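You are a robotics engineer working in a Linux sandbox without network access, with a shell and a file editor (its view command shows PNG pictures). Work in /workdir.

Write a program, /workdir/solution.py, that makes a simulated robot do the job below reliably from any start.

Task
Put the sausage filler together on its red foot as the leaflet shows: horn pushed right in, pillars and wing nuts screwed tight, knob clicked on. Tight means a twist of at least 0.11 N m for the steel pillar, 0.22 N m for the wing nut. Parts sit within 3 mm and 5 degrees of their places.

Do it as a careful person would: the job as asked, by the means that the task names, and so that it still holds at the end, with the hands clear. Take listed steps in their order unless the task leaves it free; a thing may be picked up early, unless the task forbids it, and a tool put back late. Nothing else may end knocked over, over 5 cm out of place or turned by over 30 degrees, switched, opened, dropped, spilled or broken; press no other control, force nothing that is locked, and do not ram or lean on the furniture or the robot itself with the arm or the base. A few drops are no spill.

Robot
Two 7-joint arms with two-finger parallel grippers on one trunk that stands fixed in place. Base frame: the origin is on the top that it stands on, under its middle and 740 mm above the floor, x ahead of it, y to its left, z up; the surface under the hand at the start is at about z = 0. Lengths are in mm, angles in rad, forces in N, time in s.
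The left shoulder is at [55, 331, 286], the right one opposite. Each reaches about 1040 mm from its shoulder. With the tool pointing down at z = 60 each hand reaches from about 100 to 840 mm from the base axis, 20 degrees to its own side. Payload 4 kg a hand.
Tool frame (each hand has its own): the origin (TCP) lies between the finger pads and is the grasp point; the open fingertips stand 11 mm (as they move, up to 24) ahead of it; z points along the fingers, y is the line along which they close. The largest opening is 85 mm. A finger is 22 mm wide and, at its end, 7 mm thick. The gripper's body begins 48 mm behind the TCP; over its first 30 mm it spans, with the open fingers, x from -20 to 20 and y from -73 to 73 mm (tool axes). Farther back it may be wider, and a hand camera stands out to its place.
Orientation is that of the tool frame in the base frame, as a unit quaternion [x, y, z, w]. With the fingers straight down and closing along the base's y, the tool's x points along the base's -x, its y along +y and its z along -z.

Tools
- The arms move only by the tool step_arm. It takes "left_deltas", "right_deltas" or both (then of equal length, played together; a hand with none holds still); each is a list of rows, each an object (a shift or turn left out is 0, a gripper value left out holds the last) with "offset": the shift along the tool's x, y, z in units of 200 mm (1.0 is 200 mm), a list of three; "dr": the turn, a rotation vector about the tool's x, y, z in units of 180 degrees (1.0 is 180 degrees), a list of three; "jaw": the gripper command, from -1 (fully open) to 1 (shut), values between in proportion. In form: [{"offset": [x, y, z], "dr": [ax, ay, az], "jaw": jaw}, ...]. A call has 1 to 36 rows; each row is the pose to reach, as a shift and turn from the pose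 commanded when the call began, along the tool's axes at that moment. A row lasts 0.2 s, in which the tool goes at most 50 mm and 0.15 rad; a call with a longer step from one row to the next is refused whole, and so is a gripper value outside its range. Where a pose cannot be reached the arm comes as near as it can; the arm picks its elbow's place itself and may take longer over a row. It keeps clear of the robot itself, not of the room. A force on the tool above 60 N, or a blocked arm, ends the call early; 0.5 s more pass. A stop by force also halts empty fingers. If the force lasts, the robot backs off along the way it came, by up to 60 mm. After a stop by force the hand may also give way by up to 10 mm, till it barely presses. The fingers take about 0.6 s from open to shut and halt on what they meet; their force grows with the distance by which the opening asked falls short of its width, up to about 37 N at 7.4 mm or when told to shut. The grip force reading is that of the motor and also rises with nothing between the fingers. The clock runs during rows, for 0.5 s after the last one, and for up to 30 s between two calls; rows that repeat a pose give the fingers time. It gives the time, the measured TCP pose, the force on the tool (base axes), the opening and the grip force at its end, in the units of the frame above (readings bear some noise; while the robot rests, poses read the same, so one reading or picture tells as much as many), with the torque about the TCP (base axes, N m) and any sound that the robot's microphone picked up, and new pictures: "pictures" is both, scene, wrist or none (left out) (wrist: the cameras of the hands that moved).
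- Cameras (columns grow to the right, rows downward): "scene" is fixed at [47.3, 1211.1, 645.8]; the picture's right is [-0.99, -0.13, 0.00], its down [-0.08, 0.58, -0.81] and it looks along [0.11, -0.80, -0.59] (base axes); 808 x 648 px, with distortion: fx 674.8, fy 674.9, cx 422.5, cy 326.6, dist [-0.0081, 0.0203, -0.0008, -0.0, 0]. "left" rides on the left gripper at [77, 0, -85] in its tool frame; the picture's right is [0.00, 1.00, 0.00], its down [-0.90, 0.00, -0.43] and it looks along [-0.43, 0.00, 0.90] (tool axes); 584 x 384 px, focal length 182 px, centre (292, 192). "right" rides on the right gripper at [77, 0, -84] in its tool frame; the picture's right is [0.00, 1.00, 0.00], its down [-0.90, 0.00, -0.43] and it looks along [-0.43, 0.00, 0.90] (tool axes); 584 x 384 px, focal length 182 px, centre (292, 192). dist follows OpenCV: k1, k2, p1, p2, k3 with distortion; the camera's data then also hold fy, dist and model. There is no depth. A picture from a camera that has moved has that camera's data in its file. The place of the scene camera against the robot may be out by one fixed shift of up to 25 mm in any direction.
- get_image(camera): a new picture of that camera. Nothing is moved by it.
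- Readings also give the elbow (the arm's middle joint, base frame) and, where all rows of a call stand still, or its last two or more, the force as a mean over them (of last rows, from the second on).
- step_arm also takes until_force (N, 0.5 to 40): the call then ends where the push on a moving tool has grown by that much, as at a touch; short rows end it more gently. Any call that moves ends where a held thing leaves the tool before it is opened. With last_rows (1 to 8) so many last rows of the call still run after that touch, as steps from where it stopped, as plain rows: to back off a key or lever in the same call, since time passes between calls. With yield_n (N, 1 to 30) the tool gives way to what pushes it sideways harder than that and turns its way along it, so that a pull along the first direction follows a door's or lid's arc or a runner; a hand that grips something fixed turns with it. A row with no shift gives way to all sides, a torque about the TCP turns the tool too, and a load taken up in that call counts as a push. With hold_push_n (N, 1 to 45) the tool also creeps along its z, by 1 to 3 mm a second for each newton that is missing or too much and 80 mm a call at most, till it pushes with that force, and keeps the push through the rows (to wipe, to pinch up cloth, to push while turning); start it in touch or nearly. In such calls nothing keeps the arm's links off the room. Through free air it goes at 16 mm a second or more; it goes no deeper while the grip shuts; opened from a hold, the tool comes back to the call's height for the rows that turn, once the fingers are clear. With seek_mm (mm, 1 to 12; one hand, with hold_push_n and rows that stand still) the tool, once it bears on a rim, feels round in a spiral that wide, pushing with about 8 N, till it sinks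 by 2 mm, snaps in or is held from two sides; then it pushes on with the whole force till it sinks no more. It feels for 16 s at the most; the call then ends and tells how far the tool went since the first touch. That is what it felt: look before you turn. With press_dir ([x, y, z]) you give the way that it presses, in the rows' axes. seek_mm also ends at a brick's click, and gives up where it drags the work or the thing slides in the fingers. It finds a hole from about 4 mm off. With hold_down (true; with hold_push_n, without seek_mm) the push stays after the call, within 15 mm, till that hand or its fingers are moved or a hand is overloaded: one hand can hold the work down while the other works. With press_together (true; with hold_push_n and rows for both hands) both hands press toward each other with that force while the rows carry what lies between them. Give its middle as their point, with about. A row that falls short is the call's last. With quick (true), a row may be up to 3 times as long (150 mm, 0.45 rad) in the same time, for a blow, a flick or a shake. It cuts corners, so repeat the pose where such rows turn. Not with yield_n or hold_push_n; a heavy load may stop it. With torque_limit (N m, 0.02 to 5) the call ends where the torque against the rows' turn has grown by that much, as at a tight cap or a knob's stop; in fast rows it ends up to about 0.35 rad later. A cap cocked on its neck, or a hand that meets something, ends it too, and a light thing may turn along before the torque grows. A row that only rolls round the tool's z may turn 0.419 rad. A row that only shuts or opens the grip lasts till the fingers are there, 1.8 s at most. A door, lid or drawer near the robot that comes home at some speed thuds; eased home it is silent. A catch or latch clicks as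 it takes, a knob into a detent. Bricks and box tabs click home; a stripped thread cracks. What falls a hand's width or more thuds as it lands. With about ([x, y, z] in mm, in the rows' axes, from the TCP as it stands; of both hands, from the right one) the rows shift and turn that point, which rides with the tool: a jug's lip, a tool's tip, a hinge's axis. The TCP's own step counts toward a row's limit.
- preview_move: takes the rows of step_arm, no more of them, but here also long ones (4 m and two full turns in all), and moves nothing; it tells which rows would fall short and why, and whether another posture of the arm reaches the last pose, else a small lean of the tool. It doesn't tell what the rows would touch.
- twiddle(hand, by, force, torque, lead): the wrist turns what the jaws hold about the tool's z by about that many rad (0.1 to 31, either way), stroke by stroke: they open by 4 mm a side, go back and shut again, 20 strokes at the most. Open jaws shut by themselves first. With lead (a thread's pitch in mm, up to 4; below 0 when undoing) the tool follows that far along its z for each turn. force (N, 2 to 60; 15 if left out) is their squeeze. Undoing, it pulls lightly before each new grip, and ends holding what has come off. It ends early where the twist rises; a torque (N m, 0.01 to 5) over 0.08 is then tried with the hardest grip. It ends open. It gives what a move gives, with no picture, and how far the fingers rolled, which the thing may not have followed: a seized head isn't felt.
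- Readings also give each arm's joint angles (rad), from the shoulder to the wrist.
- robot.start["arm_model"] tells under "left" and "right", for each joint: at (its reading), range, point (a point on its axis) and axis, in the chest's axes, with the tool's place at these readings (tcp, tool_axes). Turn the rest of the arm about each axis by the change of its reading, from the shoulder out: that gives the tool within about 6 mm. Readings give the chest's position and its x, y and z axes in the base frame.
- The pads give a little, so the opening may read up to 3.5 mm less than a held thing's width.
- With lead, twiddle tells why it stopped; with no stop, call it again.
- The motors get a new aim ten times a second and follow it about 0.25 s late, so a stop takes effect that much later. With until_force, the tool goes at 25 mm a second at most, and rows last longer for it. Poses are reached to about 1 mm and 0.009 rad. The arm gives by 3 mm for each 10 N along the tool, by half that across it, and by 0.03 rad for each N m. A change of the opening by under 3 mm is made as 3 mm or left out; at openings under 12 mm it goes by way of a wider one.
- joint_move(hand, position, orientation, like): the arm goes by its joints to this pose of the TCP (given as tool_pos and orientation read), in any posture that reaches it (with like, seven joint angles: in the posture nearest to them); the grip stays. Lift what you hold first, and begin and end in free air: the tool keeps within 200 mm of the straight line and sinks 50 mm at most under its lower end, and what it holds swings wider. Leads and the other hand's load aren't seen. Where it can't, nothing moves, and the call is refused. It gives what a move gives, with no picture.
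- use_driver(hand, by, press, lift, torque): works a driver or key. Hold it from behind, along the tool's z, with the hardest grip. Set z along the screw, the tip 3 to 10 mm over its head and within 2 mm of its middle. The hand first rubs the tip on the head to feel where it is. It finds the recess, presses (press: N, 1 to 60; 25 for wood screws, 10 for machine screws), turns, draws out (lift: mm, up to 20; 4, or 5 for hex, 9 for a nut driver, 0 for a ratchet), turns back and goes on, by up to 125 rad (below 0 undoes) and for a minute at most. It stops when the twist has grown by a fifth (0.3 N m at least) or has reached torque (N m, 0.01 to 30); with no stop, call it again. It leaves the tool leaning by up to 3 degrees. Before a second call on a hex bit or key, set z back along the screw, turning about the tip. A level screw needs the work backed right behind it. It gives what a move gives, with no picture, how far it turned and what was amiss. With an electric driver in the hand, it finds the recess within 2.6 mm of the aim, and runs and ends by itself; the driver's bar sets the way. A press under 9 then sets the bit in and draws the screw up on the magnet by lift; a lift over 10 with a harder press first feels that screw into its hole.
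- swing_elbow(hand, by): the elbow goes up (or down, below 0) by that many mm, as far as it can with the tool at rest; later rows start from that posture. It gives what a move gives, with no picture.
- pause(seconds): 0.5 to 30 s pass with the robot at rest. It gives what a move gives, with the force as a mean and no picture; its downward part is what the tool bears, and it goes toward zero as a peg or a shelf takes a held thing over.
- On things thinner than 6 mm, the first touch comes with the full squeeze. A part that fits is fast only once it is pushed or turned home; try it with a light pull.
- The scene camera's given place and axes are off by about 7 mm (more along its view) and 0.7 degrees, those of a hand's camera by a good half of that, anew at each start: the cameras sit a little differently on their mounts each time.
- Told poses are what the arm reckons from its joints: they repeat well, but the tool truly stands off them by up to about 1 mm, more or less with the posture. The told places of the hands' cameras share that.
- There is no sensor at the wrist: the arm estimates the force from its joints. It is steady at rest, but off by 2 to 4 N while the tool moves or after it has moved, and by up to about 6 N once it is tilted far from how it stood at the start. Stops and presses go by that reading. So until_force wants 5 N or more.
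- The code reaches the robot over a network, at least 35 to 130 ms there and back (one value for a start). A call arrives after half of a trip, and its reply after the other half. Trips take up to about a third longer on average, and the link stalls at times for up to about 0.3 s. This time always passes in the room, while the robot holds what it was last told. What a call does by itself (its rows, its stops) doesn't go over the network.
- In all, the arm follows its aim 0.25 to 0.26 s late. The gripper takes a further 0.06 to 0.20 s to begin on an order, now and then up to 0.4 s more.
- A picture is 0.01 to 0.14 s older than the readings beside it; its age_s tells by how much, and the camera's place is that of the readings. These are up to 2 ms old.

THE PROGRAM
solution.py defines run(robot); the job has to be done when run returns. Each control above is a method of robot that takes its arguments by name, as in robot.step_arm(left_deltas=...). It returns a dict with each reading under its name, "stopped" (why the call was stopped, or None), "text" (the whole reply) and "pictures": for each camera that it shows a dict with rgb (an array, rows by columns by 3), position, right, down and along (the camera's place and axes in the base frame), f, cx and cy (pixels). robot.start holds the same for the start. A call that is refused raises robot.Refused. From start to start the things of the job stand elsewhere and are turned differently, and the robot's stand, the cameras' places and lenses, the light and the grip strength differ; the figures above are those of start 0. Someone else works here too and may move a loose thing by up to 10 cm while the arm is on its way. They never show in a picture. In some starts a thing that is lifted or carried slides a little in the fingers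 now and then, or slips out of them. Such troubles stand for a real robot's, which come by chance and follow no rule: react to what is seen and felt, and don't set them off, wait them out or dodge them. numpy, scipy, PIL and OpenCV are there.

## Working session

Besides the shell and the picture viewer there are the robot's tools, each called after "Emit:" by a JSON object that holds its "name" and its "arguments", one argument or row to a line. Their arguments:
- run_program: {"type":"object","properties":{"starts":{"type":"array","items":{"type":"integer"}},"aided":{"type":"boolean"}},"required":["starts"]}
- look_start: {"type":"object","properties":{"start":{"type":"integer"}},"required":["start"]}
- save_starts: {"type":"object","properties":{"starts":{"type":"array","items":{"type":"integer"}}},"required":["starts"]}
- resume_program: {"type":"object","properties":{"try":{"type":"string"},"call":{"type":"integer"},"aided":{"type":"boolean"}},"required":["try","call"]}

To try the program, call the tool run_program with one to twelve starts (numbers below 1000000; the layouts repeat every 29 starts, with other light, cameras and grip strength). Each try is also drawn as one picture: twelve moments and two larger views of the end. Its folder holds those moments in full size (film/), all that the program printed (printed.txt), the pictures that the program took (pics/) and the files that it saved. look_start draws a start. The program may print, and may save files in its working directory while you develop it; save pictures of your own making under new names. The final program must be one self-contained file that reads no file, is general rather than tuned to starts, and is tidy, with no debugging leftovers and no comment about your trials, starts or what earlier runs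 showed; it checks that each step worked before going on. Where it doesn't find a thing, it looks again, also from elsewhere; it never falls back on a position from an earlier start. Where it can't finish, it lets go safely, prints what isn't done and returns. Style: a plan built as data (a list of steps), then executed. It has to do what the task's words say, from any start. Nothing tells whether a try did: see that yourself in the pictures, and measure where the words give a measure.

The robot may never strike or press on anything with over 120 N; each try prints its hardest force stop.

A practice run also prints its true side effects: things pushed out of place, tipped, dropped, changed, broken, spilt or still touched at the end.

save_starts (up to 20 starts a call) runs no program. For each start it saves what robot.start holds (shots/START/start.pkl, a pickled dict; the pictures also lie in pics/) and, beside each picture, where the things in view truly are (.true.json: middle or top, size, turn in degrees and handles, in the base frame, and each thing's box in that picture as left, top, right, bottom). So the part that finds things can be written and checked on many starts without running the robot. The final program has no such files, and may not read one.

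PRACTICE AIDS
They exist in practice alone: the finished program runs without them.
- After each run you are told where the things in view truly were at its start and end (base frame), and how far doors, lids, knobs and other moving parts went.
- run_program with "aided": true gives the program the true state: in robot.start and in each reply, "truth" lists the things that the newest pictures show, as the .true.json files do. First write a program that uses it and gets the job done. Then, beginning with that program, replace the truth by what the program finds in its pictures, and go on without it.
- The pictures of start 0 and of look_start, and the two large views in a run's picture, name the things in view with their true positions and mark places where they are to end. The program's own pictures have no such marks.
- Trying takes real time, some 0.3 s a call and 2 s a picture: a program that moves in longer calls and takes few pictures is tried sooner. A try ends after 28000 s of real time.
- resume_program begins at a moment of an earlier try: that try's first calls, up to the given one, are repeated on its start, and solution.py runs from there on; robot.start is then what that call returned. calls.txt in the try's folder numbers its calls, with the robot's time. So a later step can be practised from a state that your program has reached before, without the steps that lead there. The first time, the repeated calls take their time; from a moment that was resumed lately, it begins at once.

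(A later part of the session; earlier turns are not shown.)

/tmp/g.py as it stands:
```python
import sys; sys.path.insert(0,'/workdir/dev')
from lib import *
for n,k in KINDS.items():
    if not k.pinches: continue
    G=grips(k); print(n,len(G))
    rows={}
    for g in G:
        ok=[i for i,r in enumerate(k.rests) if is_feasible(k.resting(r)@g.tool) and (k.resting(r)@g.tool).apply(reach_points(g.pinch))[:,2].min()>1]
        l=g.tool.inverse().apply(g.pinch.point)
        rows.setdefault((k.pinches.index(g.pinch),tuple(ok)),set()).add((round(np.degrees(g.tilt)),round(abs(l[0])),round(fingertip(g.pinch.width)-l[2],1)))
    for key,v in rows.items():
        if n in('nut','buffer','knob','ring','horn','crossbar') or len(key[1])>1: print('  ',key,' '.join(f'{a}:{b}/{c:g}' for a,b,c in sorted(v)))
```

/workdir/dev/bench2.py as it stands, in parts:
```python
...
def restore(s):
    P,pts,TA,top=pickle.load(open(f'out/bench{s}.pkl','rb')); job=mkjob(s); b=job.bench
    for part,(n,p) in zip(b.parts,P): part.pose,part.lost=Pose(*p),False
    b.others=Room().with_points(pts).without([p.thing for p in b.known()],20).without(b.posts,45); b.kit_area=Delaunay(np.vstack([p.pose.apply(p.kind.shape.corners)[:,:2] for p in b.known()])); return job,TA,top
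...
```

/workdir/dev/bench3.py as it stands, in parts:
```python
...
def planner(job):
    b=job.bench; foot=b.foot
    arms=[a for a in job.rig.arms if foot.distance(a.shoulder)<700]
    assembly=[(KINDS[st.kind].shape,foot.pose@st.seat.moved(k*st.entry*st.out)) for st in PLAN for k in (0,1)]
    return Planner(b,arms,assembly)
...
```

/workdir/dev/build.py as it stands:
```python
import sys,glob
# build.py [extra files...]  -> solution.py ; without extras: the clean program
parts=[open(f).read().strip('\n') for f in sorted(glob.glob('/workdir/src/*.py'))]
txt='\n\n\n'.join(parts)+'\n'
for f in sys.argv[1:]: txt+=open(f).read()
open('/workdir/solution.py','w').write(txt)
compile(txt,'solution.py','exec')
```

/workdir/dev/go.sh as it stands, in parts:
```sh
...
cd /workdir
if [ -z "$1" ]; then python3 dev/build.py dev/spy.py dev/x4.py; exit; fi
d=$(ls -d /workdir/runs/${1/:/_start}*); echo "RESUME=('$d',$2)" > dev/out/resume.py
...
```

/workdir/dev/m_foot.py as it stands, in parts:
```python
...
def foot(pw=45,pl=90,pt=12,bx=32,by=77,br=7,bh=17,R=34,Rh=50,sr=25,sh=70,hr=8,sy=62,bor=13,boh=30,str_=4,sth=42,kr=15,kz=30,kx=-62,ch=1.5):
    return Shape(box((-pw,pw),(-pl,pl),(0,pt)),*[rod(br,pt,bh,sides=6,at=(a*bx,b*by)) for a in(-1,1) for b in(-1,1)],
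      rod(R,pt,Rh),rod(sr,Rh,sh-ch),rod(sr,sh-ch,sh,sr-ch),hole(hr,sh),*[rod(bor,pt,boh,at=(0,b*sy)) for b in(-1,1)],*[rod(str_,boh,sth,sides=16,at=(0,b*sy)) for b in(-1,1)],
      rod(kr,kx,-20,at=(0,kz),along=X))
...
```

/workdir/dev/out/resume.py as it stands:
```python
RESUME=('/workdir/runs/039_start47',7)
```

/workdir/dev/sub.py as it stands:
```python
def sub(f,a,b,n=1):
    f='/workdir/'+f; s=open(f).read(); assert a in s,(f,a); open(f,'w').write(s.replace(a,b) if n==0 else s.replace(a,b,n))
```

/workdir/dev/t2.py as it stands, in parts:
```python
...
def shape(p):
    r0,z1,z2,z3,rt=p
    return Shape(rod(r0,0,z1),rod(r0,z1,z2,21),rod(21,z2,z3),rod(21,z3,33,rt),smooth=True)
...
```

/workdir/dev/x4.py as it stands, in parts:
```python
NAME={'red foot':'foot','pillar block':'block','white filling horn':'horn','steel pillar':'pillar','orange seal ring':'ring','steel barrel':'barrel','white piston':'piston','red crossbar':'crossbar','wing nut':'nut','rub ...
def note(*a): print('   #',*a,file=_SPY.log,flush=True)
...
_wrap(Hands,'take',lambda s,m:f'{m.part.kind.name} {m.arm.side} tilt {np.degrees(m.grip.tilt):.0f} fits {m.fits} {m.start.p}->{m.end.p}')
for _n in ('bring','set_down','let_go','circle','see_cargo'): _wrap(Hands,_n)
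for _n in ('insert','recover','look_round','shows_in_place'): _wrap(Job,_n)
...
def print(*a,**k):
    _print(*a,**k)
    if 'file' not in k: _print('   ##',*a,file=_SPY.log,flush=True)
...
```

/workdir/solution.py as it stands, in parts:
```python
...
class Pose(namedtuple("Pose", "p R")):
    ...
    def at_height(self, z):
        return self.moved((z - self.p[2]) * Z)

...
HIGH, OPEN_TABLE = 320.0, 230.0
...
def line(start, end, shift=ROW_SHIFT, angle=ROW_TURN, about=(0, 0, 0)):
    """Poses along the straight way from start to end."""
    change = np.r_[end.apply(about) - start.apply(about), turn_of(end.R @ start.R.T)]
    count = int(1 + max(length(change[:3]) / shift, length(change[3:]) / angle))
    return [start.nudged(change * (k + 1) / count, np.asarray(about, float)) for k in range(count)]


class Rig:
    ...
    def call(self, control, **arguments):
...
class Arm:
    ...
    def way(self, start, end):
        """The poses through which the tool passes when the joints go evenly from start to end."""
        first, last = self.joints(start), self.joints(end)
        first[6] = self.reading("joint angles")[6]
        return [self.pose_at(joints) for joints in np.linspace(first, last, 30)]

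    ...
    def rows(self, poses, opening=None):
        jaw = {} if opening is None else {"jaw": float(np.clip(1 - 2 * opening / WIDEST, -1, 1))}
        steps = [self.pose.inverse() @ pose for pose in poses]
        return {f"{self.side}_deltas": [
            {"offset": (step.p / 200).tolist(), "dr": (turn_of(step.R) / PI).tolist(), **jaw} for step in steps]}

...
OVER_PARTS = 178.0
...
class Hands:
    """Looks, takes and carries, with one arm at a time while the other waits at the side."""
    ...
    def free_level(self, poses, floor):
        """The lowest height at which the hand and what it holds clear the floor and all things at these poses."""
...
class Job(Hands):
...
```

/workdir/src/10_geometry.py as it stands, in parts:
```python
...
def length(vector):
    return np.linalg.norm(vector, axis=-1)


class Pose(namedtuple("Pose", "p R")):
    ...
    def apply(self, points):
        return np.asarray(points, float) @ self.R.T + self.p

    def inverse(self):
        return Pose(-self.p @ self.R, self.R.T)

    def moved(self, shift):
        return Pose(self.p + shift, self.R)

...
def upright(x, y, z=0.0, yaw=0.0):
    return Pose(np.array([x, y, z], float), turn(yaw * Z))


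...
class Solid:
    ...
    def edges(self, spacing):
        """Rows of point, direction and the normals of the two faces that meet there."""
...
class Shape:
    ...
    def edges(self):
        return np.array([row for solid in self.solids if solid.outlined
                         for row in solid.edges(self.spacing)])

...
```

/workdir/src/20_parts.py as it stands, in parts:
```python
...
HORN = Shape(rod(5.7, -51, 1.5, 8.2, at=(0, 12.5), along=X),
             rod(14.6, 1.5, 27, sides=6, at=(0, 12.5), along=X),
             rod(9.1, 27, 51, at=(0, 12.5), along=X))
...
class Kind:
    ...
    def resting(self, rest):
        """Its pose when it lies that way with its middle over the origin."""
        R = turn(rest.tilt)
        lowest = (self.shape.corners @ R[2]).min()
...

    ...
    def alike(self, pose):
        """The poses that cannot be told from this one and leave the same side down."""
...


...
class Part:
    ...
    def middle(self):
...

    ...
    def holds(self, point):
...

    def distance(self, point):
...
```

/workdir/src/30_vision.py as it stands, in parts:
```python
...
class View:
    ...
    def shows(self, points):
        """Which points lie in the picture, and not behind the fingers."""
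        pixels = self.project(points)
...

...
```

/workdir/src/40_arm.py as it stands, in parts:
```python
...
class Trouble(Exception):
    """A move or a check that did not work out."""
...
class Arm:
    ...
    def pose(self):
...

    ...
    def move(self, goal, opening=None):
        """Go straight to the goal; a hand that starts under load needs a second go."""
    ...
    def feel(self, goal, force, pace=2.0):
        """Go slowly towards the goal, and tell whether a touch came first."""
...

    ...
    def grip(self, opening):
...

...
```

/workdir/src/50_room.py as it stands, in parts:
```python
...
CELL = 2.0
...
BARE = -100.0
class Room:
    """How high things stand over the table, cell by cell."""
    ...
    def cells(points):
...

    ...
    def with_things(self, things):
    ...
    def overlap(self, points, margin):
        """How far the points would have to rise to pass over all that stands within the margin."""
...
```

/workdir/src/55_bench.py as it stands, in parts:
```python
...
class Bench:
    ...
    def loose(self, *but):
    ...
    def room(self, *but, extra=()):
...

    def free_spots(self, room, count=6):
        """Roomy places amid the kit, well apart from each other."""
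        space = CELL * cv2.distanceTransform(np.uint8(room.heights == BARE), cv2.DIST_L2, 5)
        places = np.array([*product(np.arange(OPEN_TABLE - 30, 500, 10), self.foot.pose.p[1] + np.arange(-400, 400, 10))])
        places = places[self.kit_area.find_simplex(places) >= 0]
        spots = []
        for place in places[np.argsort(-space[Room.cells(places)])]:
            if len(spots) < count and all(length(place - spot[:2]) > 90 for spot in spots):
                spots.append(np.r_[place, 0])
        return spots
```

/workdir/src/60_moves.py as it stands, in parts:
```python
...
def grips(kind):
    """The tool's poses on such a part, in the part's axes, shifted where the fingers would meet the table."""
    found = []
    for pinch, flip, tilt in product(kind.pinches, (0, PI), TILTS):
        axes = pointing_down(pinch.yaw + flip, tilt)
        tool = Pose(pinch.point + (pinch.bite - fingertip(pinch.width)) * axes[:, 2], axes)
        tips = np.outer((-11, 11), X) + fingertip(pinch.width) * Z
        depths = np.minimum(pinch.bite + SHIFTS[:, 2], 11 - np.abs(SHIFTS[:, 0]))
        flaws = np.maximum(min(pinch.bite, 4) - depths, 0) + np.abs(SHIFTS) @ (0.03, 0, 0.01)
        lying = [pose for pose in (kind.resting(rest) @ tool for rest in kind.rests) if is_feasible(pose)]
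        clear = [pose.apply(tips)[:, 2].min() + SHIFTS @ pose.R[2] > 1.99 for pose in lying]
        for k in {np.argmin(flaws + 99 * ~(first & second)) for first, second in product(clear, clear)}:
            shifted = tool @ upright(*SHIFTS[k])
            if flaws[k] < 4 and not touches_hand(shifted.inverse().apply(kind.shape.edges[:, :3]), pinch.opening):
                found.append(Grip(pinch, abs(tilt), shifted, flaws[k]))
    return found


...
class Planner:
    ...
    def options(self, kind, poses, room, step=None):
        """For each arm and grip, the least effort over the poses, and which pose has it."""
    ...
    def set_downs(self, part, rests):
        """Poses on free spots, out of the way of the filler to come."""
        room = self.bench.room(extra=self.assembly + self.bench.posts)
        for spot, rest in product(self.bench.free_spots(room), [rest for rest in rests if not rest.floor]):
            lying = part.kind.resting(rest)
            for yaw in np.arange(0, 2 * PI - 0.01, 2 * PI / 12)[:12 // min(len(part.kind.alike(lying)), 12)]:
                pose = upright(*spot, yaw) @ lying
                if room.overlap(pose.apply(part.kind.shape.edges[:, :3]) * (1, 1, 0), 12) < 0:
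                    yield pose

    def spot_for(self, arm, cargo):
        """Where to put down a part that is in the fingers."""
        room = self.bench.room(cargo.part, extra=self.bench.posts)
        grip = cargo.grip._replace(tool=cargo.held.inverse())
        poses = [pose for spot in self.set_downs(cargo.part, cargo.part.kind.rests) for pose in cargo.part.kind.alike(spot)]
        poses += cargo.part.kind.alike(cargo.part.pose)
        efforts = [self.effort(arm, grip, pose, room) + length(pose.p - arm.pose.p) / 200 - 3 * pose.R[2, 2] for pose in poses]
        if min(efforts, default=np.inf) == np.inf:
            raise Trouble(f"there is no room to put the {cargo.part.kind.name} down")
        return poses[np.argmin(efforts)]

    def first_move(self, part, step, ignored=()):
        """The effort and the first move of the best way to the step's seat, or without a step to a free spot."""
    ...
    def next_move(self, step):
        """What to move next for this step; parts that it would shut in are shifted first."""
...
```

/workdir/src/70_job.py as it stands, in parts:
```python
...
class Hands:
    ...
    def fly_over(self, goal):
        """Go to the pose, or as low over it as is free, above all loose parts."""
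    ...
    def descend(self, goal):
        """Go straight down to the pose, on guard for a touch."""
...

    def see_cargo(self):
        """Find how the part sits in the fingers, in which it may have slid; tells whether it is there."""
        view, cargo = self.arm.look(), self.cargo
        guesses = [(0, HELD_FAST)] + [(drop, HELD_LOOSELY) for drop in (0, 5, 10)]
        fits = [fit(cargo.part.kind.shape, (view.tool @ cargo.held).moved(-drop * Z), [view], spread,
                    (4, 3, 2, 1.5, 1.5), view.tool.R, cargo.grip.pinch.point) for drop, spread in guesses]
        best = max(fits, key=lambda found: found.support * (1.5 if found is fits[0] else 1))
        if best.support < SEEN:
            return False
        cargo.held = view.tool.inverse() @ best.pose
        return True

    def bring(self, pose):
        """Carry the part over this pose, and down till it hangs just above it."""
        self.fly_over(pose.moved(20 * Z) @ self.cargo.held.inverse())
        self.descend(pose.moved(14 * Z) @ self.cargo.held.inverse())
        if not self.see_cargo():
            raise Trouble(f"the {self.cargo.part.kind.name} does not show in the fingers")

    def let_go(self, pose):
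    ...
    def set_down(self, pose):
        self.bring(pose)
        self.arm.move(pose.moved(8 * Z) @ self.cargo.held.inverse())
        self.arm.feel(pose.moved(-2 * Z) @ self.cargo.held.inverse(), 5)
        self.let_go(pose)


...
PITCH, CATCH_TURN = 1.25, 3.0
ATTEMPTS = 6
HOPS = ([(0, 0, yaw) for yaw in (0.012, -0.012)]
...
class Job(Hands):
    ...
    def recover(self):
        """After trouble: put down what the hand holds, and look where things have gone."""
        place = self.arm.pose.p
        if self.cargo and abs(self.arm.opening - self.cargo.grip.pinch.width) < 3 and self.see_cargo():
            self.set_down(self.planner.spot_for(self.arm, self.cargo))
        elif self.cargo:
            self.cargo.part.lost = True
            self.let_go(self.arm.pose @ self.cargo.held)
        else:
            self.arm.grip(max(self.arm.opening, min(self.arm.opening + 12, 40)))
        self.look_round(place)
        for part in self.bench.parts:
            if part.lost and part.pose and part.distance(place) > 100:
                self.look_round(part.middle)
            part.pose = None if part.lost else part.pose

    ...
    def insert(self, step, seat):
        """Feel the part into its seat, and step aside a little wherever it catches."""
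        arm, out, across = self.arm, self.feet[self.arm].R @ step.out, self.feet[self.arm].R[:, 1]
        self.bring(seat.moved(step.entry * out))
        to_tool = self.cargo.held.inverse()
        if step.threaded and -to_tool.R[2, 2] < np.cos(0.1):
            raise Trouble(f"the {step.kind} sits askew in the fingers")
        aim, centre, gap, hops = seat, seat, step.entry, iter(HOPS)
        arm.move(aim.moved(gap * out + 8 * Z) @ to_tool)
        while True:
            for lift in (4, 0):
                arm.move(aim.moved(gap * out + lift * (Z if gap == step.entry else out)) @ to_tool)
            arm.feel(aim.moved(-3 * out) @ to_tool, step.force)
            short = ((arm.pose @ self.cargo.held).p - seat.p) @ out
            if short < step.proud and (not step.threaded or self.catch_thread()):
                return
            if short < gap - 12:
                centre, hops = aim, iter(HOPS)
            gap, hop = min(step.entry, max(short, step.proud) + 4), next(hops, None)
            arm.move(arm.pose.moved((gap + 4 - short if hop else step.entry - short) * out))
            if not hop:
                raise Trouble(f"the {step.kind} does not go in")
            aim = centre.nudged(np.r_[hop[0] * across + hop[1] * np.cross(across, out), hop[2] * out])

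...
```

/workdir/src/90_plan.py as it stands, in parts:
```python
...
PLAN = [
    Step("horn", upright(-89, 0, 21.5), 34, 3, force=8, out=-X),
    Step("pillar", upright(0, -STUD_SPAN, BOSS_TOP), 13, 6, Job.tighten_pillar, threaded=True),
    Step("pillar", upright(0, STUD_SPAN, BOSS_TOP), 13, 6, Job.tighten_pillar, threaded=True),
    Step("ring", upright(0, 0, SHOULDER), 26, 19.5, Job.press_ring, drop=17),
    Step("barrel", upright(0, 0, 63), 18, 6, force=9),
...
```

```bash
cd /workdir/dev && cat > p.py <<'EOF'
from sub import sub
sub('src/60_moves.py','if flaws[k] < 4 and','if flaws[k] < 4.5 and')
sub('src/70_job.py','''    def see_cargo(self):
        """Find how the part sits in the fingers, in which it may have slid; tells whether it is there."""
''','''    def holds(self):
        return self.cargo and self.arm.opening > self.cargo.grip.pinch.squeeze + 1.2

    def see_cargo(self):
        """Find how the part sits in the fingers, in which it may have slid; tells whether it shows."""
''')
sub('src/70_job.py','''    def bring(self, pose):
        """Carry the part over this pose, and down till it hangs just above it."""
        self.fly_over(pose.moved(20 * Z) @ self.cargo.held.inverse())
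        self.descend(pose.moved(14 * Z) @ self.cargo.held.inverse())
        if not self.see_cargo():
            raise Trouble(f"the {self.cargo.part.kind.name} does not show in the fingers")
''','''    def carry_over(self, pose):
        self.fly_over(pose.moved(20 * Z) @ self.cargo.held.inverse())
        if not self.holds():
            raise Trouble("the fingers are empty")
''')
sub('src/70_job.py','''        self.bring(pose)
        self.arm.move(pose.moved(8 * Z) @ self.cargo.held.inverse())
        self.arm.feel(pose.moved(-2 * Z) @ self.cargo.held.inverse(), 5)
        self.let_go(pose)
''','''        """Lower the part till it touches, and let go."""
        self.carry_over(pose)
        early = self.arm.feel(pose.moved(16 * Z) @ self.cargo.held.inverse(), 9, pace=5)
        if not early:
            self.see_cargo()
            self.arm.feel(pose.moved(-15 * Z) @ self.cargo.held.inverse(), 5)
        self.let_go(pose)
        if early:
            raise Trouble("the part touched down too soon")
''')
sub('src/70_job.py','''        if self.cargo and abs(self.arm.opening - self.cargo.grip.pinch.width) < 3 and self.see_cargo():
            self.set_down''','''        if self.holds():
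            self.see_cargo()
            self.set_down''')
sub('src/70_job.py','''        self.bring(seat.moved(step.entry * out))
        to_tool''','''        self.carry_over(seat.moved(step.entry * out))
        self.descend(seat.moved(step.entry * out + 14 * Z) @ self.cargo.held.inverse())
        if not self.see_cargo():
            raise Trouble(f"the {step.kind} does not show in the fingers")
        to_tool''')
sub('src/70_job.py','ATTEMPTS = 6','ATTEMPTS = 8')
sub('dev/x4.py',"('bring','set_down'","('carry_over','set_down'")
EOF
python3 p.py && python3 /tmp/g.py | sed -n '/buffer/,/knob/p' && (python3 bench3.py 0 14 > out/b3a.txt 2>&1 & python3 bench3.py 14 28 > out/b3b.txt 2>&1; wait; cat out/b3a.txt out/b3b.txt)
```

```text
buffer 50
   (0, ()) 30:1/4.5 60:7/3 150:1/4.5
   (0, (1,)) 30:1/4.5 45:0/4.5 60:0/5 60:7/2.2 60:7/3 75:0/5 90:0/5 105:0/5 120:0/5 135:0/4.5 150:1/4.5
   (0, (0,)) 0:0/5 7:3/4 15:7/4 22:7/3.8 30:1/0 30:7/3.2 45:7/3 60:7/3
   (0, (0, 1)) 30:1/0 45:4/0 60:7/2.2 60:7/3
knob 52
0 ['l'] horn/l15 0.6+5.2; SHIFT ring/l30 2.4+1.2 [115. 222.]->[260. 720.]; barrel/l22 1.9+1.9 t=8
1 ['l', 'r'] SHIFT buffer/r7 0.4+0.1 [160. 128.]->[370.  32.]; horn/r7 0.1+3.6; pillar/l 0.8+0.0; SHIFT ring/r15 1.7+0.4 [ -1. 122.]->[450. 122.]; crossbar/l30 2.5+4.8; nut/l 1.3+0.0; SHIFT nut/l15 0.6+0.3 [514. 204.]->[450. 122.] t=39
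2 ['l', 'r'] SHIFT buffer/l 0.1+0.0 [ 190. -152.]->[ 430. -111.]; horn/l 0.0+3.0; ring/l 2.4+0.0; barrel/l30 4.6+3.8; crossbar/r15 0.9+1.3 t=25
3 ['l'] SHIFT horn/l22 4.2+0.6 [323. 608.]->[210. 661.]; horn/l22 0.6+6.2; SHIFT ring/l15 1.8+0.4 [217. 245.]->[410. 471.]; barrel/l30 2.4+4.3; piston/l15 1.4+0.8; crossbar/l15 1.4+2.0; nut/l 1.3+0.0; buffer/l7 0.1+1.3 t=13
4 ['l'] SHIFT piston/l15 1.1+0.3 [222. 431.]->[350. 640.]; horn/l22 3.6+6.2; SHIFT ring/l22 2.5+0.7 [197. 291.]->[410. 250.]; barrel/l22 2.0+2.1; crossbar/l22 1.7+3.1; nut/l 1.0+0.1; SHIFT nut/l22 0.9+0.6 [288. 681.]->[410. 660.]; buffer/l7 0.1+1.3 t=15
5 ['l', 'r'] SHIFT horn/l15 3.9+0.6 [269.  -0.]->[200. -80.]; horn/l 0.0+3.2; SHIFT ring/l15 0.8+0.4 [ 163. -337.]->[ 200. -100.]; piston/r15 1.5+0.8; crossbar/l7 0.9+1.3; buffer/r7 1.0+0.6 t=14
6 ['l', 'r'] SHIFT pillar/l 0.0+0.0 [351. 219.]->[ 240. -100.]; SHIFT barrel/l 0.0+0.0 [182.   3.]->[410. 310.]; horn/l15 1.1+3.8; SHIFT nut/l15 0.6+0.3 [375. 377.]->[ 330. -150.]; SHIFT nut/l30 2.4+1.1 [173. 397.]->[ 330. -150.] t=61
7 ['l', 'r'] horn/l7 3.1+3.2; SHIFT nut/l15 1.5+0.6 [297. 234.]->[ 200. -221.] t=33
8 ['l'] SHIFT horn/l 0.0+0.0 [341. 647.]->[440.  70.]; horn/l22 0.6+6.2; SHIFT ring/l22 2.0+0.7 [186. 217.]->[320. 640.]; crossbar/l45 4.0+8.3; nut/l 0.9+0.0; buffer/l 0.0+1.2 t=10
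9 ['l', 'r'] SHIFT crossbar/r7 0.7+0.1 [113. 184.]->[200.  70.]; horn/l15 2.6+5.0; SHIFT nut/l7 2.4+0.1 [252. 498.]->[230. -40.]; SHIFT nut/l45 7.2+3.5 [317. 487.]->[410.   0.] t=38
10 ['l'] SHIFT piston/l22 2.1+0.6 [179. 349.]->[200. 610.]; SHIFT horn/l 0.1+0.0 [311. 611.]->[240. 710.]; horn/l22 0.6+6.2; pillar/l 1.4+0.6; SHIFT ring/l22 1.8+0.7 [115. 179.]->[240. 710.]; crossbar/l7 0.1+1.5; SHIFT nut/l15 0.3+0.3 [129. 581.]->[200. 710.]; buffer/l15 1.4+1.8 t=15
11 ['l'] SHIFT barrel/l15 1.3+0.3 [123. 510.]->[420. 330.]; !!horn:there is no room to move the crossbar t=2
12 ['l', 'r'] SHIFT barrel/r7 0.1+0.1 [125.  58.]->[420. -80.]; horn/l15 2.1+3.8; crossbar/r22 2.7+3.1; SHIFT nut/r30 1.4+1.1 [263. 396.]->[ 200. -140.] t=34
13 ['l', 'r'] SHIFT buffer/l 1.0+0.0 [ 225. -129.]->[420. -80.]; SHIFT horn/r15 3.3+0.3 [320. 108.]->[380. 150.]; ring/r 1.5+0.0; nut/r 3.0+0.3 t=32
14 ['l', 'r'] SHIFT barrel/l 0.0+0.0 [394. -80.]->[390. 111.]; crossbar/r 1.2+1.0; SHIFT nut/l7 0.4+0.1 [517. 129.]->[370.  81.]; SHIFT nut/l15 1.4+0.3 [305. 193.]->[370.  81.]; buffer/r7 0.1+1.3; knob/r7 0.7+0.2 t=35
15 ['l', 'r'] horn/l22 2.2+6.3; SHIFT ring/l30 1.4+1.2 [ 176. -432.]->[200. -29.]; crossbar/l 1.3+1.0 t=26
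16 ['l', 'r'] SHIFT piston/l7 0.1+0.1 [ 196. -215.]->[330.  40.]; horn/l7 0.1+3.2; SHIFT crossbar/r30 2.5+1.6 [ 197. -350.]->[ 400. -380.]; SHIFT ring/r22 1.9+0.7 [ 164. -448.]->[220. -40.]; crossbar/r7 0.4+1.3; buffer/r7 1.0+0.6 t=22
17 ['l', 'r'] SHIFT crossbar/r 0.4+0.0 [160. 155.]->[200.  60.]; horn/l15 0.6+5.0; SHIFT nut/r15 0.5+0.3 [215. 362.]->[240. -40.]; buffer/r7 1.2+1.3 t=21
18 ['l', 'r'] SHIFT horn/r30 2.4+1.1 [334. 199.]->[ 270. -210.]; horn/l 0.0+3.0; crossbar/r7 0.1+1.3; nut/l 2.5+0.0; buffer/l15 0.4+1.2 t=20
19 ['l', 'r'] horn/l 0.0+3.2; barrel/r15 1.5+0.8; crossbar/l 1.3+1.1; buffer/r22 2.6+3.1 t=27
20 ['l', 'r'] SHIFT crossbar/r7 0.1+0.1 [168. 176.]->[280. -90.]; SHIFT pillar/l7 0.1+0.1 [342. 333.]->[330.  -0.]; horn/l15 1.4+5.0; barrel/l7 1.5+0.2; SHIFT nut/l22 1.4+0.6 [253. 332.]->[280. -20.]; SHIFT nut/l22 1.9+0.6 [196. 403.]->[280. -20.] t=38
21 ['l', 'r'] SHIFT ring/r7 0.6+0.1 [104.  16.]->[380. 100.]; horn/l7 1.0+3.2; pillar/l 1.2+0.0; crossbar/r 1.0+1.0; SHIFT nut/r15 0.3+0.3 [192. 329.]->[380. 100.] t=43
22 ['l'] horn/l15 0.6+5.2; ring/l7 0.9+3.2; barrel/l30 2.4+3.6; piston/l7 1.0+0.2; crossbar/l7 0.1+1.3; nut/l 3.0+0.0 t=13
23 ['l', 'r'] SHIFT piston/l 0.0+0.0 [179. -93.]->[400. -60.]; horn/l30 5.5+6.7; barrel/l15 0.9+0.8 t=21
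24 ['l', 'r'] SHIFT barrel/r 0.1+0.0 [188. 168.]->[200.  30.]; SHIFT pillar/l7 0.1+0.1 [342. 317.]->[390. 410.]; horn/l15 1.9+5.0; ring/r 1.1+0.0; crossbar/l15 1.4+1.9; nut/l 1.1+0.0; nut/l 1.3+0.0 t=24
25 ['l', 'r'] horn/l7 1.1+3.2; ring/l 1.4+0.0; crossbar/r7 0.1+1.3; SHIFT nut/r15 0.3+0.6 [241. 334.]->[ 200. -120.]; buffer/l7 0.3+1.3 t=19
26 ['l', 'r'] SHIFT crossbar/l15 0.6+0.7 [169.  99.]->[370. 410.]; horn/l22 2.7+5.4; pillar/l 1.4+0.6; piston/r7 1.2+0.2; crossbar/l7 0.1+1.3; SHIFT nut/l7 1.5+0.1 [231. 481.]->[200. -40.]; SHIFT nut/l15 1.5+0.3 [330. 470.]->[200. -40.] t=40
27 ['l', 'r'] SHIFT buffer/l 0.0+0.0 [ 200. -187.]->[ 200. -110.]; horn/l7 0.4+3.2; crossbar/l7 0.1+1.3 t=18
```

```bash
cd /workdir/dev && cat bench2.py && cat > /tmp/l11.py <<'EOF'
import sys; sys.path.insert(0,'/workdir/dev')
from bench3 import *
s=[s for s in STARTS if s%29==11][0]
job,TA,top=restore(s); pl=planner(job); b=job.bench
for p in b.parts: print(p.kind.name,p.middle.round(),round(np.degrees(p.pose.yaw)))
m=pl.next_move(PLAN[0]); m.part.pose=m.end
seated=(HORN,b.foot.pose@PLAN[0].seat)
before=b.room(*b.loose(),extra=b.posts); after=before.with_things([seated])
for part in b.loose():
    if part.distance(seated[1].p)<200:
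        print(part.kind.name,[pl.options(part.kind,part.kind.alike(part.pose),r)[0].min() for r in (before,after,b.room(part,extra=b.posts))],Room().with_things([seated]).overlap(part.pose.apply(part.kind.shape.edges[:, :3]), 6))
EOF
python3 /tmp/l11.py
```

```text
# offline: planner on cached benches
from bench1 import *
def restore(s):
    P,pts,TA,top=pickle.load(open(f'out/bench{s}.pkl','rb')); job=mkjob(s); b=job.bench
    for part,(n,p) in zip(b.parts,P): part.pose,part.lost=Pose(*p),False
    b.others=Room().with_points(pts).without([p.thing for p in b.known()],20).without(b.posts,45); b.kit_area=Delaunay(np.vstack([p.pose.apply(p.kind.shape.corners)[:,:2] for p in b.known()])); return job,TA,top
def mapimg(job,top):
    H=job.bench.room().heights; xs,ys=(-50,700),(-800,1050)
    h=H[int((xs[0]+300)/2):int((xs[1]+300)/2),int((ys[0]+1300)/2):int((ys[1]+1300)/2)][::-1,::-1]
    O=job.bench.others.heights[int((xs[0]+300)/2):int((xs[1]+300)/2),int((ys[0]+1300)/2):int((ys[1]+1300)/2)][::-1,::-1]
    im=top.copy(); col=cv2.applyColorMap(np.clip(O,0,255).astype(np.uint8),cv2.COLORMAP_JET); im[O>0]=(0.3*im+0.7*col)[O>0]
    c=int((1050-job.bench.foot.pose.p[1])/2); c=np.clip(c,290,925-290); return im[:,c-290:c+290]
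if __name__=='__main__':
    ims=[mapimg(*restore(int(s))[::2]) for s in sys.argv[1:]]
    cv2.imwrite('out/a.png',np.vstack([np.hstack(ims[k:k+2]) for k in range(0,len(ims),2)]))
foot [303. 370.  38.] 0
block [335. 521.   8.] 8
horn [285. 612.  13.] -14
pillar [305. 517.  88.] 8
pillar [364. 526.  88.] 9
ring [166. 167.   4.] 0
barrel [123. 510.  45.] 0
piston [ 38. 212.  66.] 0
crossbar [203. 449.   7.] 85
nut [179. 643.  10.] 50
nut [348. 674.  10.] 89
buffer [221. 261.   7.] 0
knob [414. 222.  16.] 0
pillar [np.float64(0.03910292919248981), np.float64(0.03910292919248981), np.float64(0.03910292919248981)] -116.0
crossbar [np.float64(1.9802297070400223), np.float64(1.9802297070400223), np.float64(1.9802297070400223)] 42.20000076293945
buffer [np.float64(1.7782259092303698), np.float64(1.7782259092303698), np.float64(1.7782259092303698)] -100.0
```

View /workdir/shots/11/pics/000_scene.png

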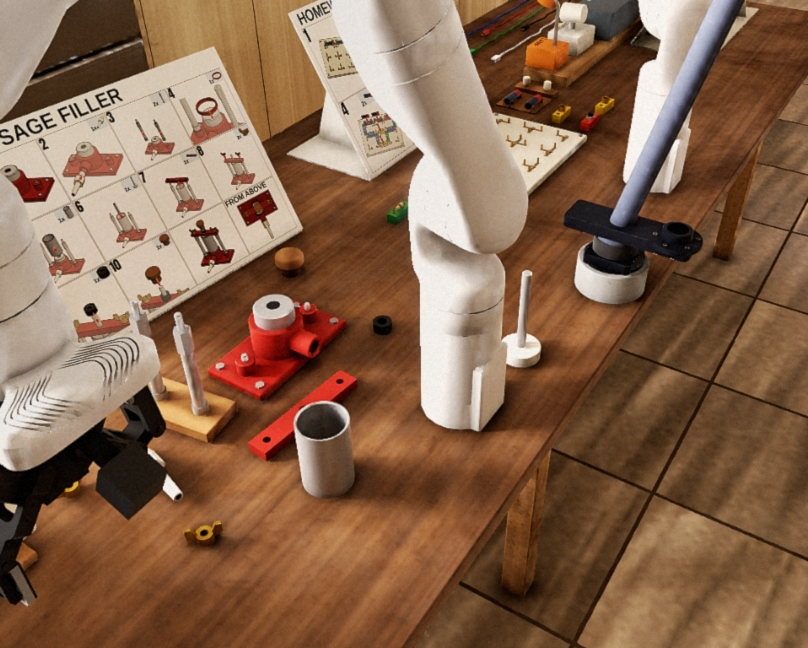

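```bash
cd /workdir/dev && cat > p.py <<'EOF'
from sub import sub
a=open('/workdir/src/55_bench.py').read()
i=a.index('    def free_spots')
a=a[:i]+'''    def free_spots(self, room, shape, poses, count=6):
        """These poses of the shape, moved to the roomiest places amid the kit that lie well apart from each other."""
        space = CELL * cv2.distanceTransform(np.uint8(room.heights == BARE), cv2.DIST_L2, 5)
        places = np.array([*product(range(200, 500, 10), self.foot.pose.p[1] + np.arange(-400, 400, 10), [0])])
        places = places[self.kit_area.find_simplex(places[:, :2]) >= 0]
        gaps = np.array([space[Room.cells(places[:, None] + pose.apply(shape.edges[::4, :3]))].min(0) for pose in poses])
        spots = []
        for k in np.argsort(-gaps.max(0)):
            if len(spots) < count and all(length(places[k] - places[spot]) > 90 for spot in spots):
                spots.append(k)
        return [pose.moved(places[k]) for k in spots for pose, gap in zip(poses, gaps[:, k]) if gap > 12]
'''
open('/workdir/src/55_bench.py','w').write(a)
a=open('/workdir/src/60_moves.py').read()
i,j=a.index('        for spot, rest in product(self.bench.free_spots'),a.index('    def spot_for')
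a=a[:i]+'''        for lying in [part.kind.resting(rest) for rest in rests if not rest.floor]:
            yaws = np.radians(range(0, 360 // len(part.kind.alike(lying)), 30))
            yield from self.bench.free_spots(room, part.kind.shape, [upright(0, 0, 0, yaw) @ lying for yaw in yaws])

'''+a[j:]
open('/workdir/src/60_moves.py','w').write(a)
EOF
python3 p.py; cat >> /tmp/l11.py <<'EOF'
cb=[p for p in b.parts if p.kind.name=='crossbar'][0]
room=b.room(cb,extra=b.posts)
for pose in pl.set_downs(cb,cb.kind.rests): print(pose.p,round(np.degrees(pose.yaw)),pl.options(cb.kind,cb.kind.alike(pose),room)[0].min())
print(pl.first_move(cb,None)[0])
EOF
python3 /tmp/l11.py | tail -22; python3 bench2.py 40
```

```text
horn [285. 612.  13.] -14
pillar [305. 517.  88.] 8
pillar [364. 526.  88.] 9
ring [166. 167.   4.] 0
barrel [123. 510.  45.] 0
piston [ 38. 212.  66.] 0
crossbar [203. 449.   7.] 85
nut [179. 643.  10.] 50
nut [348. 674.  10.] 89
buffer [221. 261.   7.] 0
knob [414. 222.  16.] 0
pillar [np.float64(0.03910292919248981), np.float64(0.03910292919248981), np.float64(0.03910292919248981)] -116.0
crossbar [np.float64(1.9802297070400223), np.float64(1.9802297070400223), np.float64(1.9802297070400223)] 42.20000076293945
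buffer [np.float64(1.7782259092303698), np.float64(1.7782259092303698), np.float64(1.7782259092303698)] -100.0
[330.   179.87   0.  ] 60 0.79232110065163
[330.   179.87   0.  ] 90 0.3841556778080384
[330.   179.87   0.  ] 120 0.11853891945200964
[330.   179.87   0.  ] 150 0.11853891945200964
[240.   159.87   0.  ] 60 1.913034533541563
[240.   159.87   0.  ] 120 1.153100275068085
[200.   569.87   0.  ] 0 0.7397719099531419
7.980529064095499
```

```bash
cd /workdir/dev && cat > x5.py <<'EOF'

# ---- dev only: let go of parts in mid-air, to practise finding them again ----
_rng=np.random.default_rng(); _dropped=set(); _cur=[None]
_do5=Job.do
def _d5(self,step):
    _cur[0]=[i for i,s in enumerate(PLAN) if s is step][0]; _do5(self,step)
Job.do=_d5
_co=Hands.carry_over
def _c5(self,pose):
    k=_cur[0]
    if k in DROPS and k not in _dropped:
        _dropped.add(k); arm=self.arm; goal=pose.moved(20*Z)@self.cargo.held.inverse()
        level=self.free_level(arm.way(arm.pose.at_height(HIGH-70),goal.at_height(HIGH-70)),OVER_PARTS)
        if _rng.random()<0.35:
            z=_rng.uniform(arm.pose.p[2]+15,level); poses=line(arm.pose,arm.pose.at_height(z)); after=[poses[-1].moved(20*j*Z) for j in (1,2,3)]
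        else:
            arm.move(arm.pose.at_height(level)); d=(goal.p-arm.pose.p)*(1,1,0); u=d/length(d); n=max(0,length(d)-150)*_rng.uniform(0,1)
            poses=line(arm.pose,arm.pose.moved(n*u),30); after=[poses[-1].moved(15*j*u) for j in (1,2,3)]
        key=f'{arm.side}_deltas'; pinch=self.cargo.grip.pinch
        note('DROP',self.cargo.part.kind.name,(poses[-1]@self.cargo.held).p)
        self.rig.call('step_arm',**{key:arm.rows(poses)[key]+arm.rows(after,pinch.opening)[key]})
        arm.grip(pinch.squeeze); raise Trouble('test drop')
    _co(self,pose)
Hands.carry_over=_c5
_lr=Job.look_round
def _l5(self,point):
    _lr(self,point)
    for t in _SPY.truth:
        n=NAME.get(t['name'])
        if n and n==PLAN[_cur[0]].kind: note('truth',t)
Job.look_round=_l5
EOF
cat > go.sh <<'EOF'
#!/bin/bash
# [DROPS=0,1] go.sh            -> harness build; go.sh RUN STEP -> resume build, prints the call number
cd /workdir
echo "DROPS=[$DROPS]" > dev/out/resume.py
if [ -n "$1" ]; then d=$(ls -d /workdir/runs/${1/:/_start}*); echo "RESUME=('$d',$2)" >> dev/out/resume.py; basename $d; grep "STEP $2 " $d/spy.txt; fi
python3 dev/build.py dev/spy.py dev/x4.py dev/x5.py dev/out/resume.py
EOF
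cd /workdir; python3 dev/build.py && wc solution.py
```

```text
 1472  8168 70058 solution.py
```

```bash
cd /workdir && dev/go.sh
```

```text
(no output)
```

Emit:
{"name": "run_program", "arguments": {
  "starts": [59,79,69],
  "aided": true
}}

```text
start 59: the program ran to its end; ended at 935 s after 321 calls; force stops 0; side effects: none; picture: runs/042_start59/film.png
truly, at the start (base frame, mm): orange seal ring middle [0.0, 122.0, 4.0], turned 0.0 degrees; steel barrel middle [121.0, 202.0, 45.0], turned -163.0 degrees; white piston middle [192.0, -74.0, 66.0], turned 173.0 degrees; red crossbar middle [201.0, 394.0, 7.0], turned 62.0 degrees; rubber buffer middle [159.0, 129.0, 7.0], turned 118.0 degrees; white filling horn middle [411.0, 208.0, 13.0], turned -164.0 degrees; steel pillar middle [277.0, 185.0, 88.0], turned -125.0 degrees; steel pillar middle [326.0, 150.0, 88.0], turned -125.0 degrees; wing nut middle [333.0, 392.0, 11.0], turned -125.0 degrees; wing nut middle [514.0, 204.0, 11.0], turned 133.0 degrees; wooden push knob middle [124.0, -209.0, 17.0], turned 108.0 degrees; white back panel middle [535.0, 349.0, 112.0], turned 45.0 degrees; clear front panel middle [563.0, 321.0, 112.0], turned 45.0 degrees; notched end panel middle [592.0, 292.0, 112.0], turned 45.0 degrees; sausage filler leaflet middle [395.0, -181.0, 133.0], turned -137.0 degrees; notched end panel middle [620.0, 264.0, 112.0], turned 45.0 degrees
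truly, at the end (base frame, mm): orange seal ring middle [0.0, 122.0, 4.0], turned 0.0 degrees; steel barrel middle [121.0, 202.0, 45.0], turned -163.0 degrees; white piston middle [116.0, -29.0, 17.0], turned 21.0 degrees; red crossbar middle [201.0, 394.0, 7.0], turned 62.0 degrees; rubber buffer middle [159.0, 129.0, 7.0], turned 118.0 degrees; white filling horn middle [135.0, 106.0, 32.0], turned -135.0 degrees; steel pillar middle [235.0, 261.0, 16.0], turned 39.0 degrees; steel pillar middle [281.0, 253.0, 9.0], turned 48.0 degrees; wing nut middle [333.0, 392.0, 11.0], turned -125.0 degrees; wing nut middle [514.0, 204.0, 11.0], turned 133.0 degrees; wooden push knob middle [119.0, -211.0, 17.0], turned 109.0 degrees
horn: the pillar is not where it was
horn: done
pillar: something is in the way at [330. 207.  54.]
pillar: something is in the way at [336. 217.  55.]
pillar: the pillar is not where it was
pillar: the pillar is not where it was
pillar: there is no room to move the pillar
pillar: there is no room to move the pillar
pillar: there is no room to move the pillar
pillar: there is no room to move the pillar
Stopped, as the pillar could not be fitted. Not done: pillar, pillar, ring, barrel, piston, crossbar, nut, nut, buffer, knob.

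start 79: the program crashed; ended at 355 s after 155 calls; force stops 0; side effects: wj pillar1 is still touched; picture: runs/042_start79/film.png
truly, at the start (base frame, mm): orange seal ring middle [104.0, 16.0, 4.0], turned 2.0 degrees; steel barrel middle [130.0, -135.0, 45.0], turned -175.0 degrees; white piston middle [173.0, -268.0, 66.0], turned 106.0 degrees; red crossbar middle [114.0, 187.0, 7.0], turned 107.0 degrees; rubber buffer middle [345.0, -73.0, 7.0], turned 86.0 degrees; white filling horn middle [297.0, 290.0, 13.0], turned -75.0 degrees; steel pillar middle [247.0, 178.0, 88.0], turned -88.0 degrees; steel pillar middle [307.0, 180.0, 88.0], turned -88.0 degrees; wing nut middle [192.0, 329.0, 11.0], turned 112.0 degrees; wing nut middle [419.0, 258.0, 11.0], turned 5.0 degrees; wooden push knob middle [240.0, -140.0, 17.0], turned 114.0 degrees; sausage filler leaflet middle [527.0, -5.0, 133.0], turned -99.0 degrees; notched end panel middle [402.0, 475.0, 112.0], turned 90.0 degrees; notched end panel middle [362.0, 475.0, 112.0], turned 90.0 degrees; pillar block middle [277.0, 179.0, 13.0], turned 2.0 degrees; clear front panel middle [322.0, 475.0, 112.0], turned 90.0 degrees
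truly, at the end (base frame, mm): orange seal ring middle [379.0, 95.0, 4.0], turned 84.0 degrees; steel barrel middle [130.0, -135.0, 45.0], turned -175.0 degrees; white piston middle [173.0, -268.0, 66.0], turned 106.0 degrees; red crossbar middle [114.0, 187.0, 7.0], turned 107.0 degrees; rubber buffer middle [345.0, -73.0, 7.0], turned 86.0 degrees; white filling horn middle [170.0, 20.0, 32.0], turned -90.0 degrees; steel pillar middle [246.0, 178.0, 88.0], turned -87.0 degrees; steel pillar middle [260.0, -41.0, 111.0], turned 45.0 degrees; wing nut middle [192.0, 329.0, 11.0], turned 112.0 degrees; wing nut middle [419.0, 258.0, 11.0], turned 5.0 degrees; wooden push knob middle [240.0, -140.0, 17.0], turned 114.0 degrees; pillar block middle [276.0, 179.0, 13.0], turned 3.0 degrees; sausage filler leaflet middle [527.0, -5.0, 133.0], turned -99.0 degrees; blue link middle [252.0, -347.0, 8.0], turned -87.0 degrees; blue link middle [190.0, -345.0, 8.0], turned -94.0 degrees; circuit leaflet middle [518.0, -630.0, 133.0], turned -90.0 degrees
horn: done
Traceback (most recent call last):
  File "solution.py", line 1583, in run
    _run(_SPY)
    ~~~~^^^^^^
  File "solution.py", line 1466, in run
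    job.do(left[0])
    ~~~~~~^^^^^^^^^
  File "solution.py", line 1590, in _d5
    _cur[0]=[i for i,s in enumerate(PLAN) if s is step][0]; _do5(self,step)
                                                            ~~~~^^^^^^^^^^^
  File "solution.py", line 1558, in _d
    _do(self,step)
    ~~~^^^^^^^^^^^
  File "solution.py", line 1414, in do
    if self.carry_out(step):
       ~~~~~~~~~~~~~~^^^^^^
  File "solution.py", line 1395, in carry_out
    self.insert(step, seat)
    ~~~~~~~~~~~^^^^^^^^^^^^
  File "solution.py", line 1522, in h
    r=g(self,*a,**k)
  File "solution.py", line 1291, in insert
    arm.move(arm.pose.moved((gap + 4 - short if hop else step.entry - short) * out))
                                                ^^^
ValueError: The truth value of an array with more than one element is ambiguous. Use a.any() or a.all()

start 69: the program crashed; ended at 482 s after 197 calls; force stops 0; side effects: wj pillar0 is still touched; picture: runs/042_start69/film.png
truly, at the start (base frame, mm): orange seal ring middle [166.0, 167.0, 4.0], turned -130.0 degrees; steel barrel middle [122.0, 510.0, 45.0], turned -165.0 degrees; white piston middle [37.0, 212.0, 66.0], turned -18.0 degrees; red crossbar middle [203.0, 449.0, 7.0], turned -95.0 degrees; rubber buffer middle [221.0, 261.0, 7.0], turned 162.0 degrees; white filling horn middle [285.0, 612.0, 13.0], turned -104.0 degrees; steel pillar middle [305.0, 517.0, 88.0], turned -82.0 degrees; steel pillar middle [364.0, 526.0, 88.0], turned -82.0 degrees; wing nut middle [179.0, 643.0, 11.0], turned 51.0 degrees; wing nut middle [348.0, 675.0, 11.0], turned -86.0 degrees; wooden push knob middle [414.0, 222.0, 17.0], turned 146.0 degrees; green resistor block middle [364.0, 4.0, 11.0],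 turned -87.0 degrees; blue link middle [302.0, 3.0, 8.0], turned -87.0 degrees; blue link middle [357.0, -80.0, 8.0], turned -94.0 degrees; blue link middle [295.0, -77.0, 8.0], turned -89.0 degrees; white back panel middle [332.0, 825.0, 112.0], turned 90.0 degrees
truly, at the end (base frame, mm): orange seal ring middle [166.0, 167.0, 4.0], turned -130.0 degrees; steel barrel middle [420.0, 340.0, 45.0], turned -135.0 degrees; white piston middle [37.0, 212.0, 66.0], turned -18.0 degrees; red crossbar middle [329.0, 180.0, 7.0], turned 90.0 degrees; rubber buffer middle [221.0, 261.0, 7.0], turned 162.0 degrees; white filling horn middle [220.0, 370.0, 32.0], turned -90.0 degrees; steel pillar middle [312.0, 431.0, 111.0], turned -167.0 degrees; steel pillar middle [310.0, 308.0, 102.0], turned -1.0 degrees; wing nut middle [179.0, 643.0, 11.0], turned 51.0 degrees; wing nut middle [348.0, 675.0, 11.0], turned -86.0 degrees; wooden push knob middle [414.0, 222.0, 17.0], turned 146.0 degrees; pillar block middle [333.0, 520.0, 13.0], turned 8.0 degrees; sausage filler leaflet middle [588.0, 321.0, 133.0], turned -96.0 degrees; white back panel middle [332.0, 825.0, 112.0], turned 90.0 degrees; clear front panel middle [372.0, 825.0, 112.0], turned 90.0 degrees; notched end panel middle [412.0, 825.0, 112.0], turned 90.0 degrees
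horn: done
pillar: done
Traceback (most recent call last):
  File "solution.py", line 1583, in run
    _run(_SPY)
    ~~~~^^^^^^
  File "solution.py", line 1466, in run
    job.do(left[0])
    ~~~~~~^^^^^^^^^
  File "solution.py", line 1590, in _d5
    _cur[0]=[i for i,s in enumerate(PLAN) if s is step][0]; _do5(self,step)
                                                            ~~~~^^^^^^^^^^^
  File "solution.py", line 1558, in _d
    _do(self,step)
    ~~~^^^^^^^^^^^
  File "solution.py", line 1414, in do
    if self.carry_out(step):
       ~~~~~~~~~~~~~~^^^^^^
  File "solution.py", line 1395, in carry_out
    self.insert(step, seat)
    ~~~~~~~~~~~^^^^^^^^^^^^
  File "solution.py", line 1522, in h
    r=g(self,*a,**k)
  File "solution.py", line 1291, in insert
    arm.move(arm.pose.moved((gap + 4 - short if hop else step.entry - short) * out))
                                                ^^^
ValueError: The truth value of an array with more than one element is ambiguous. Use a.any() or a.all()
```

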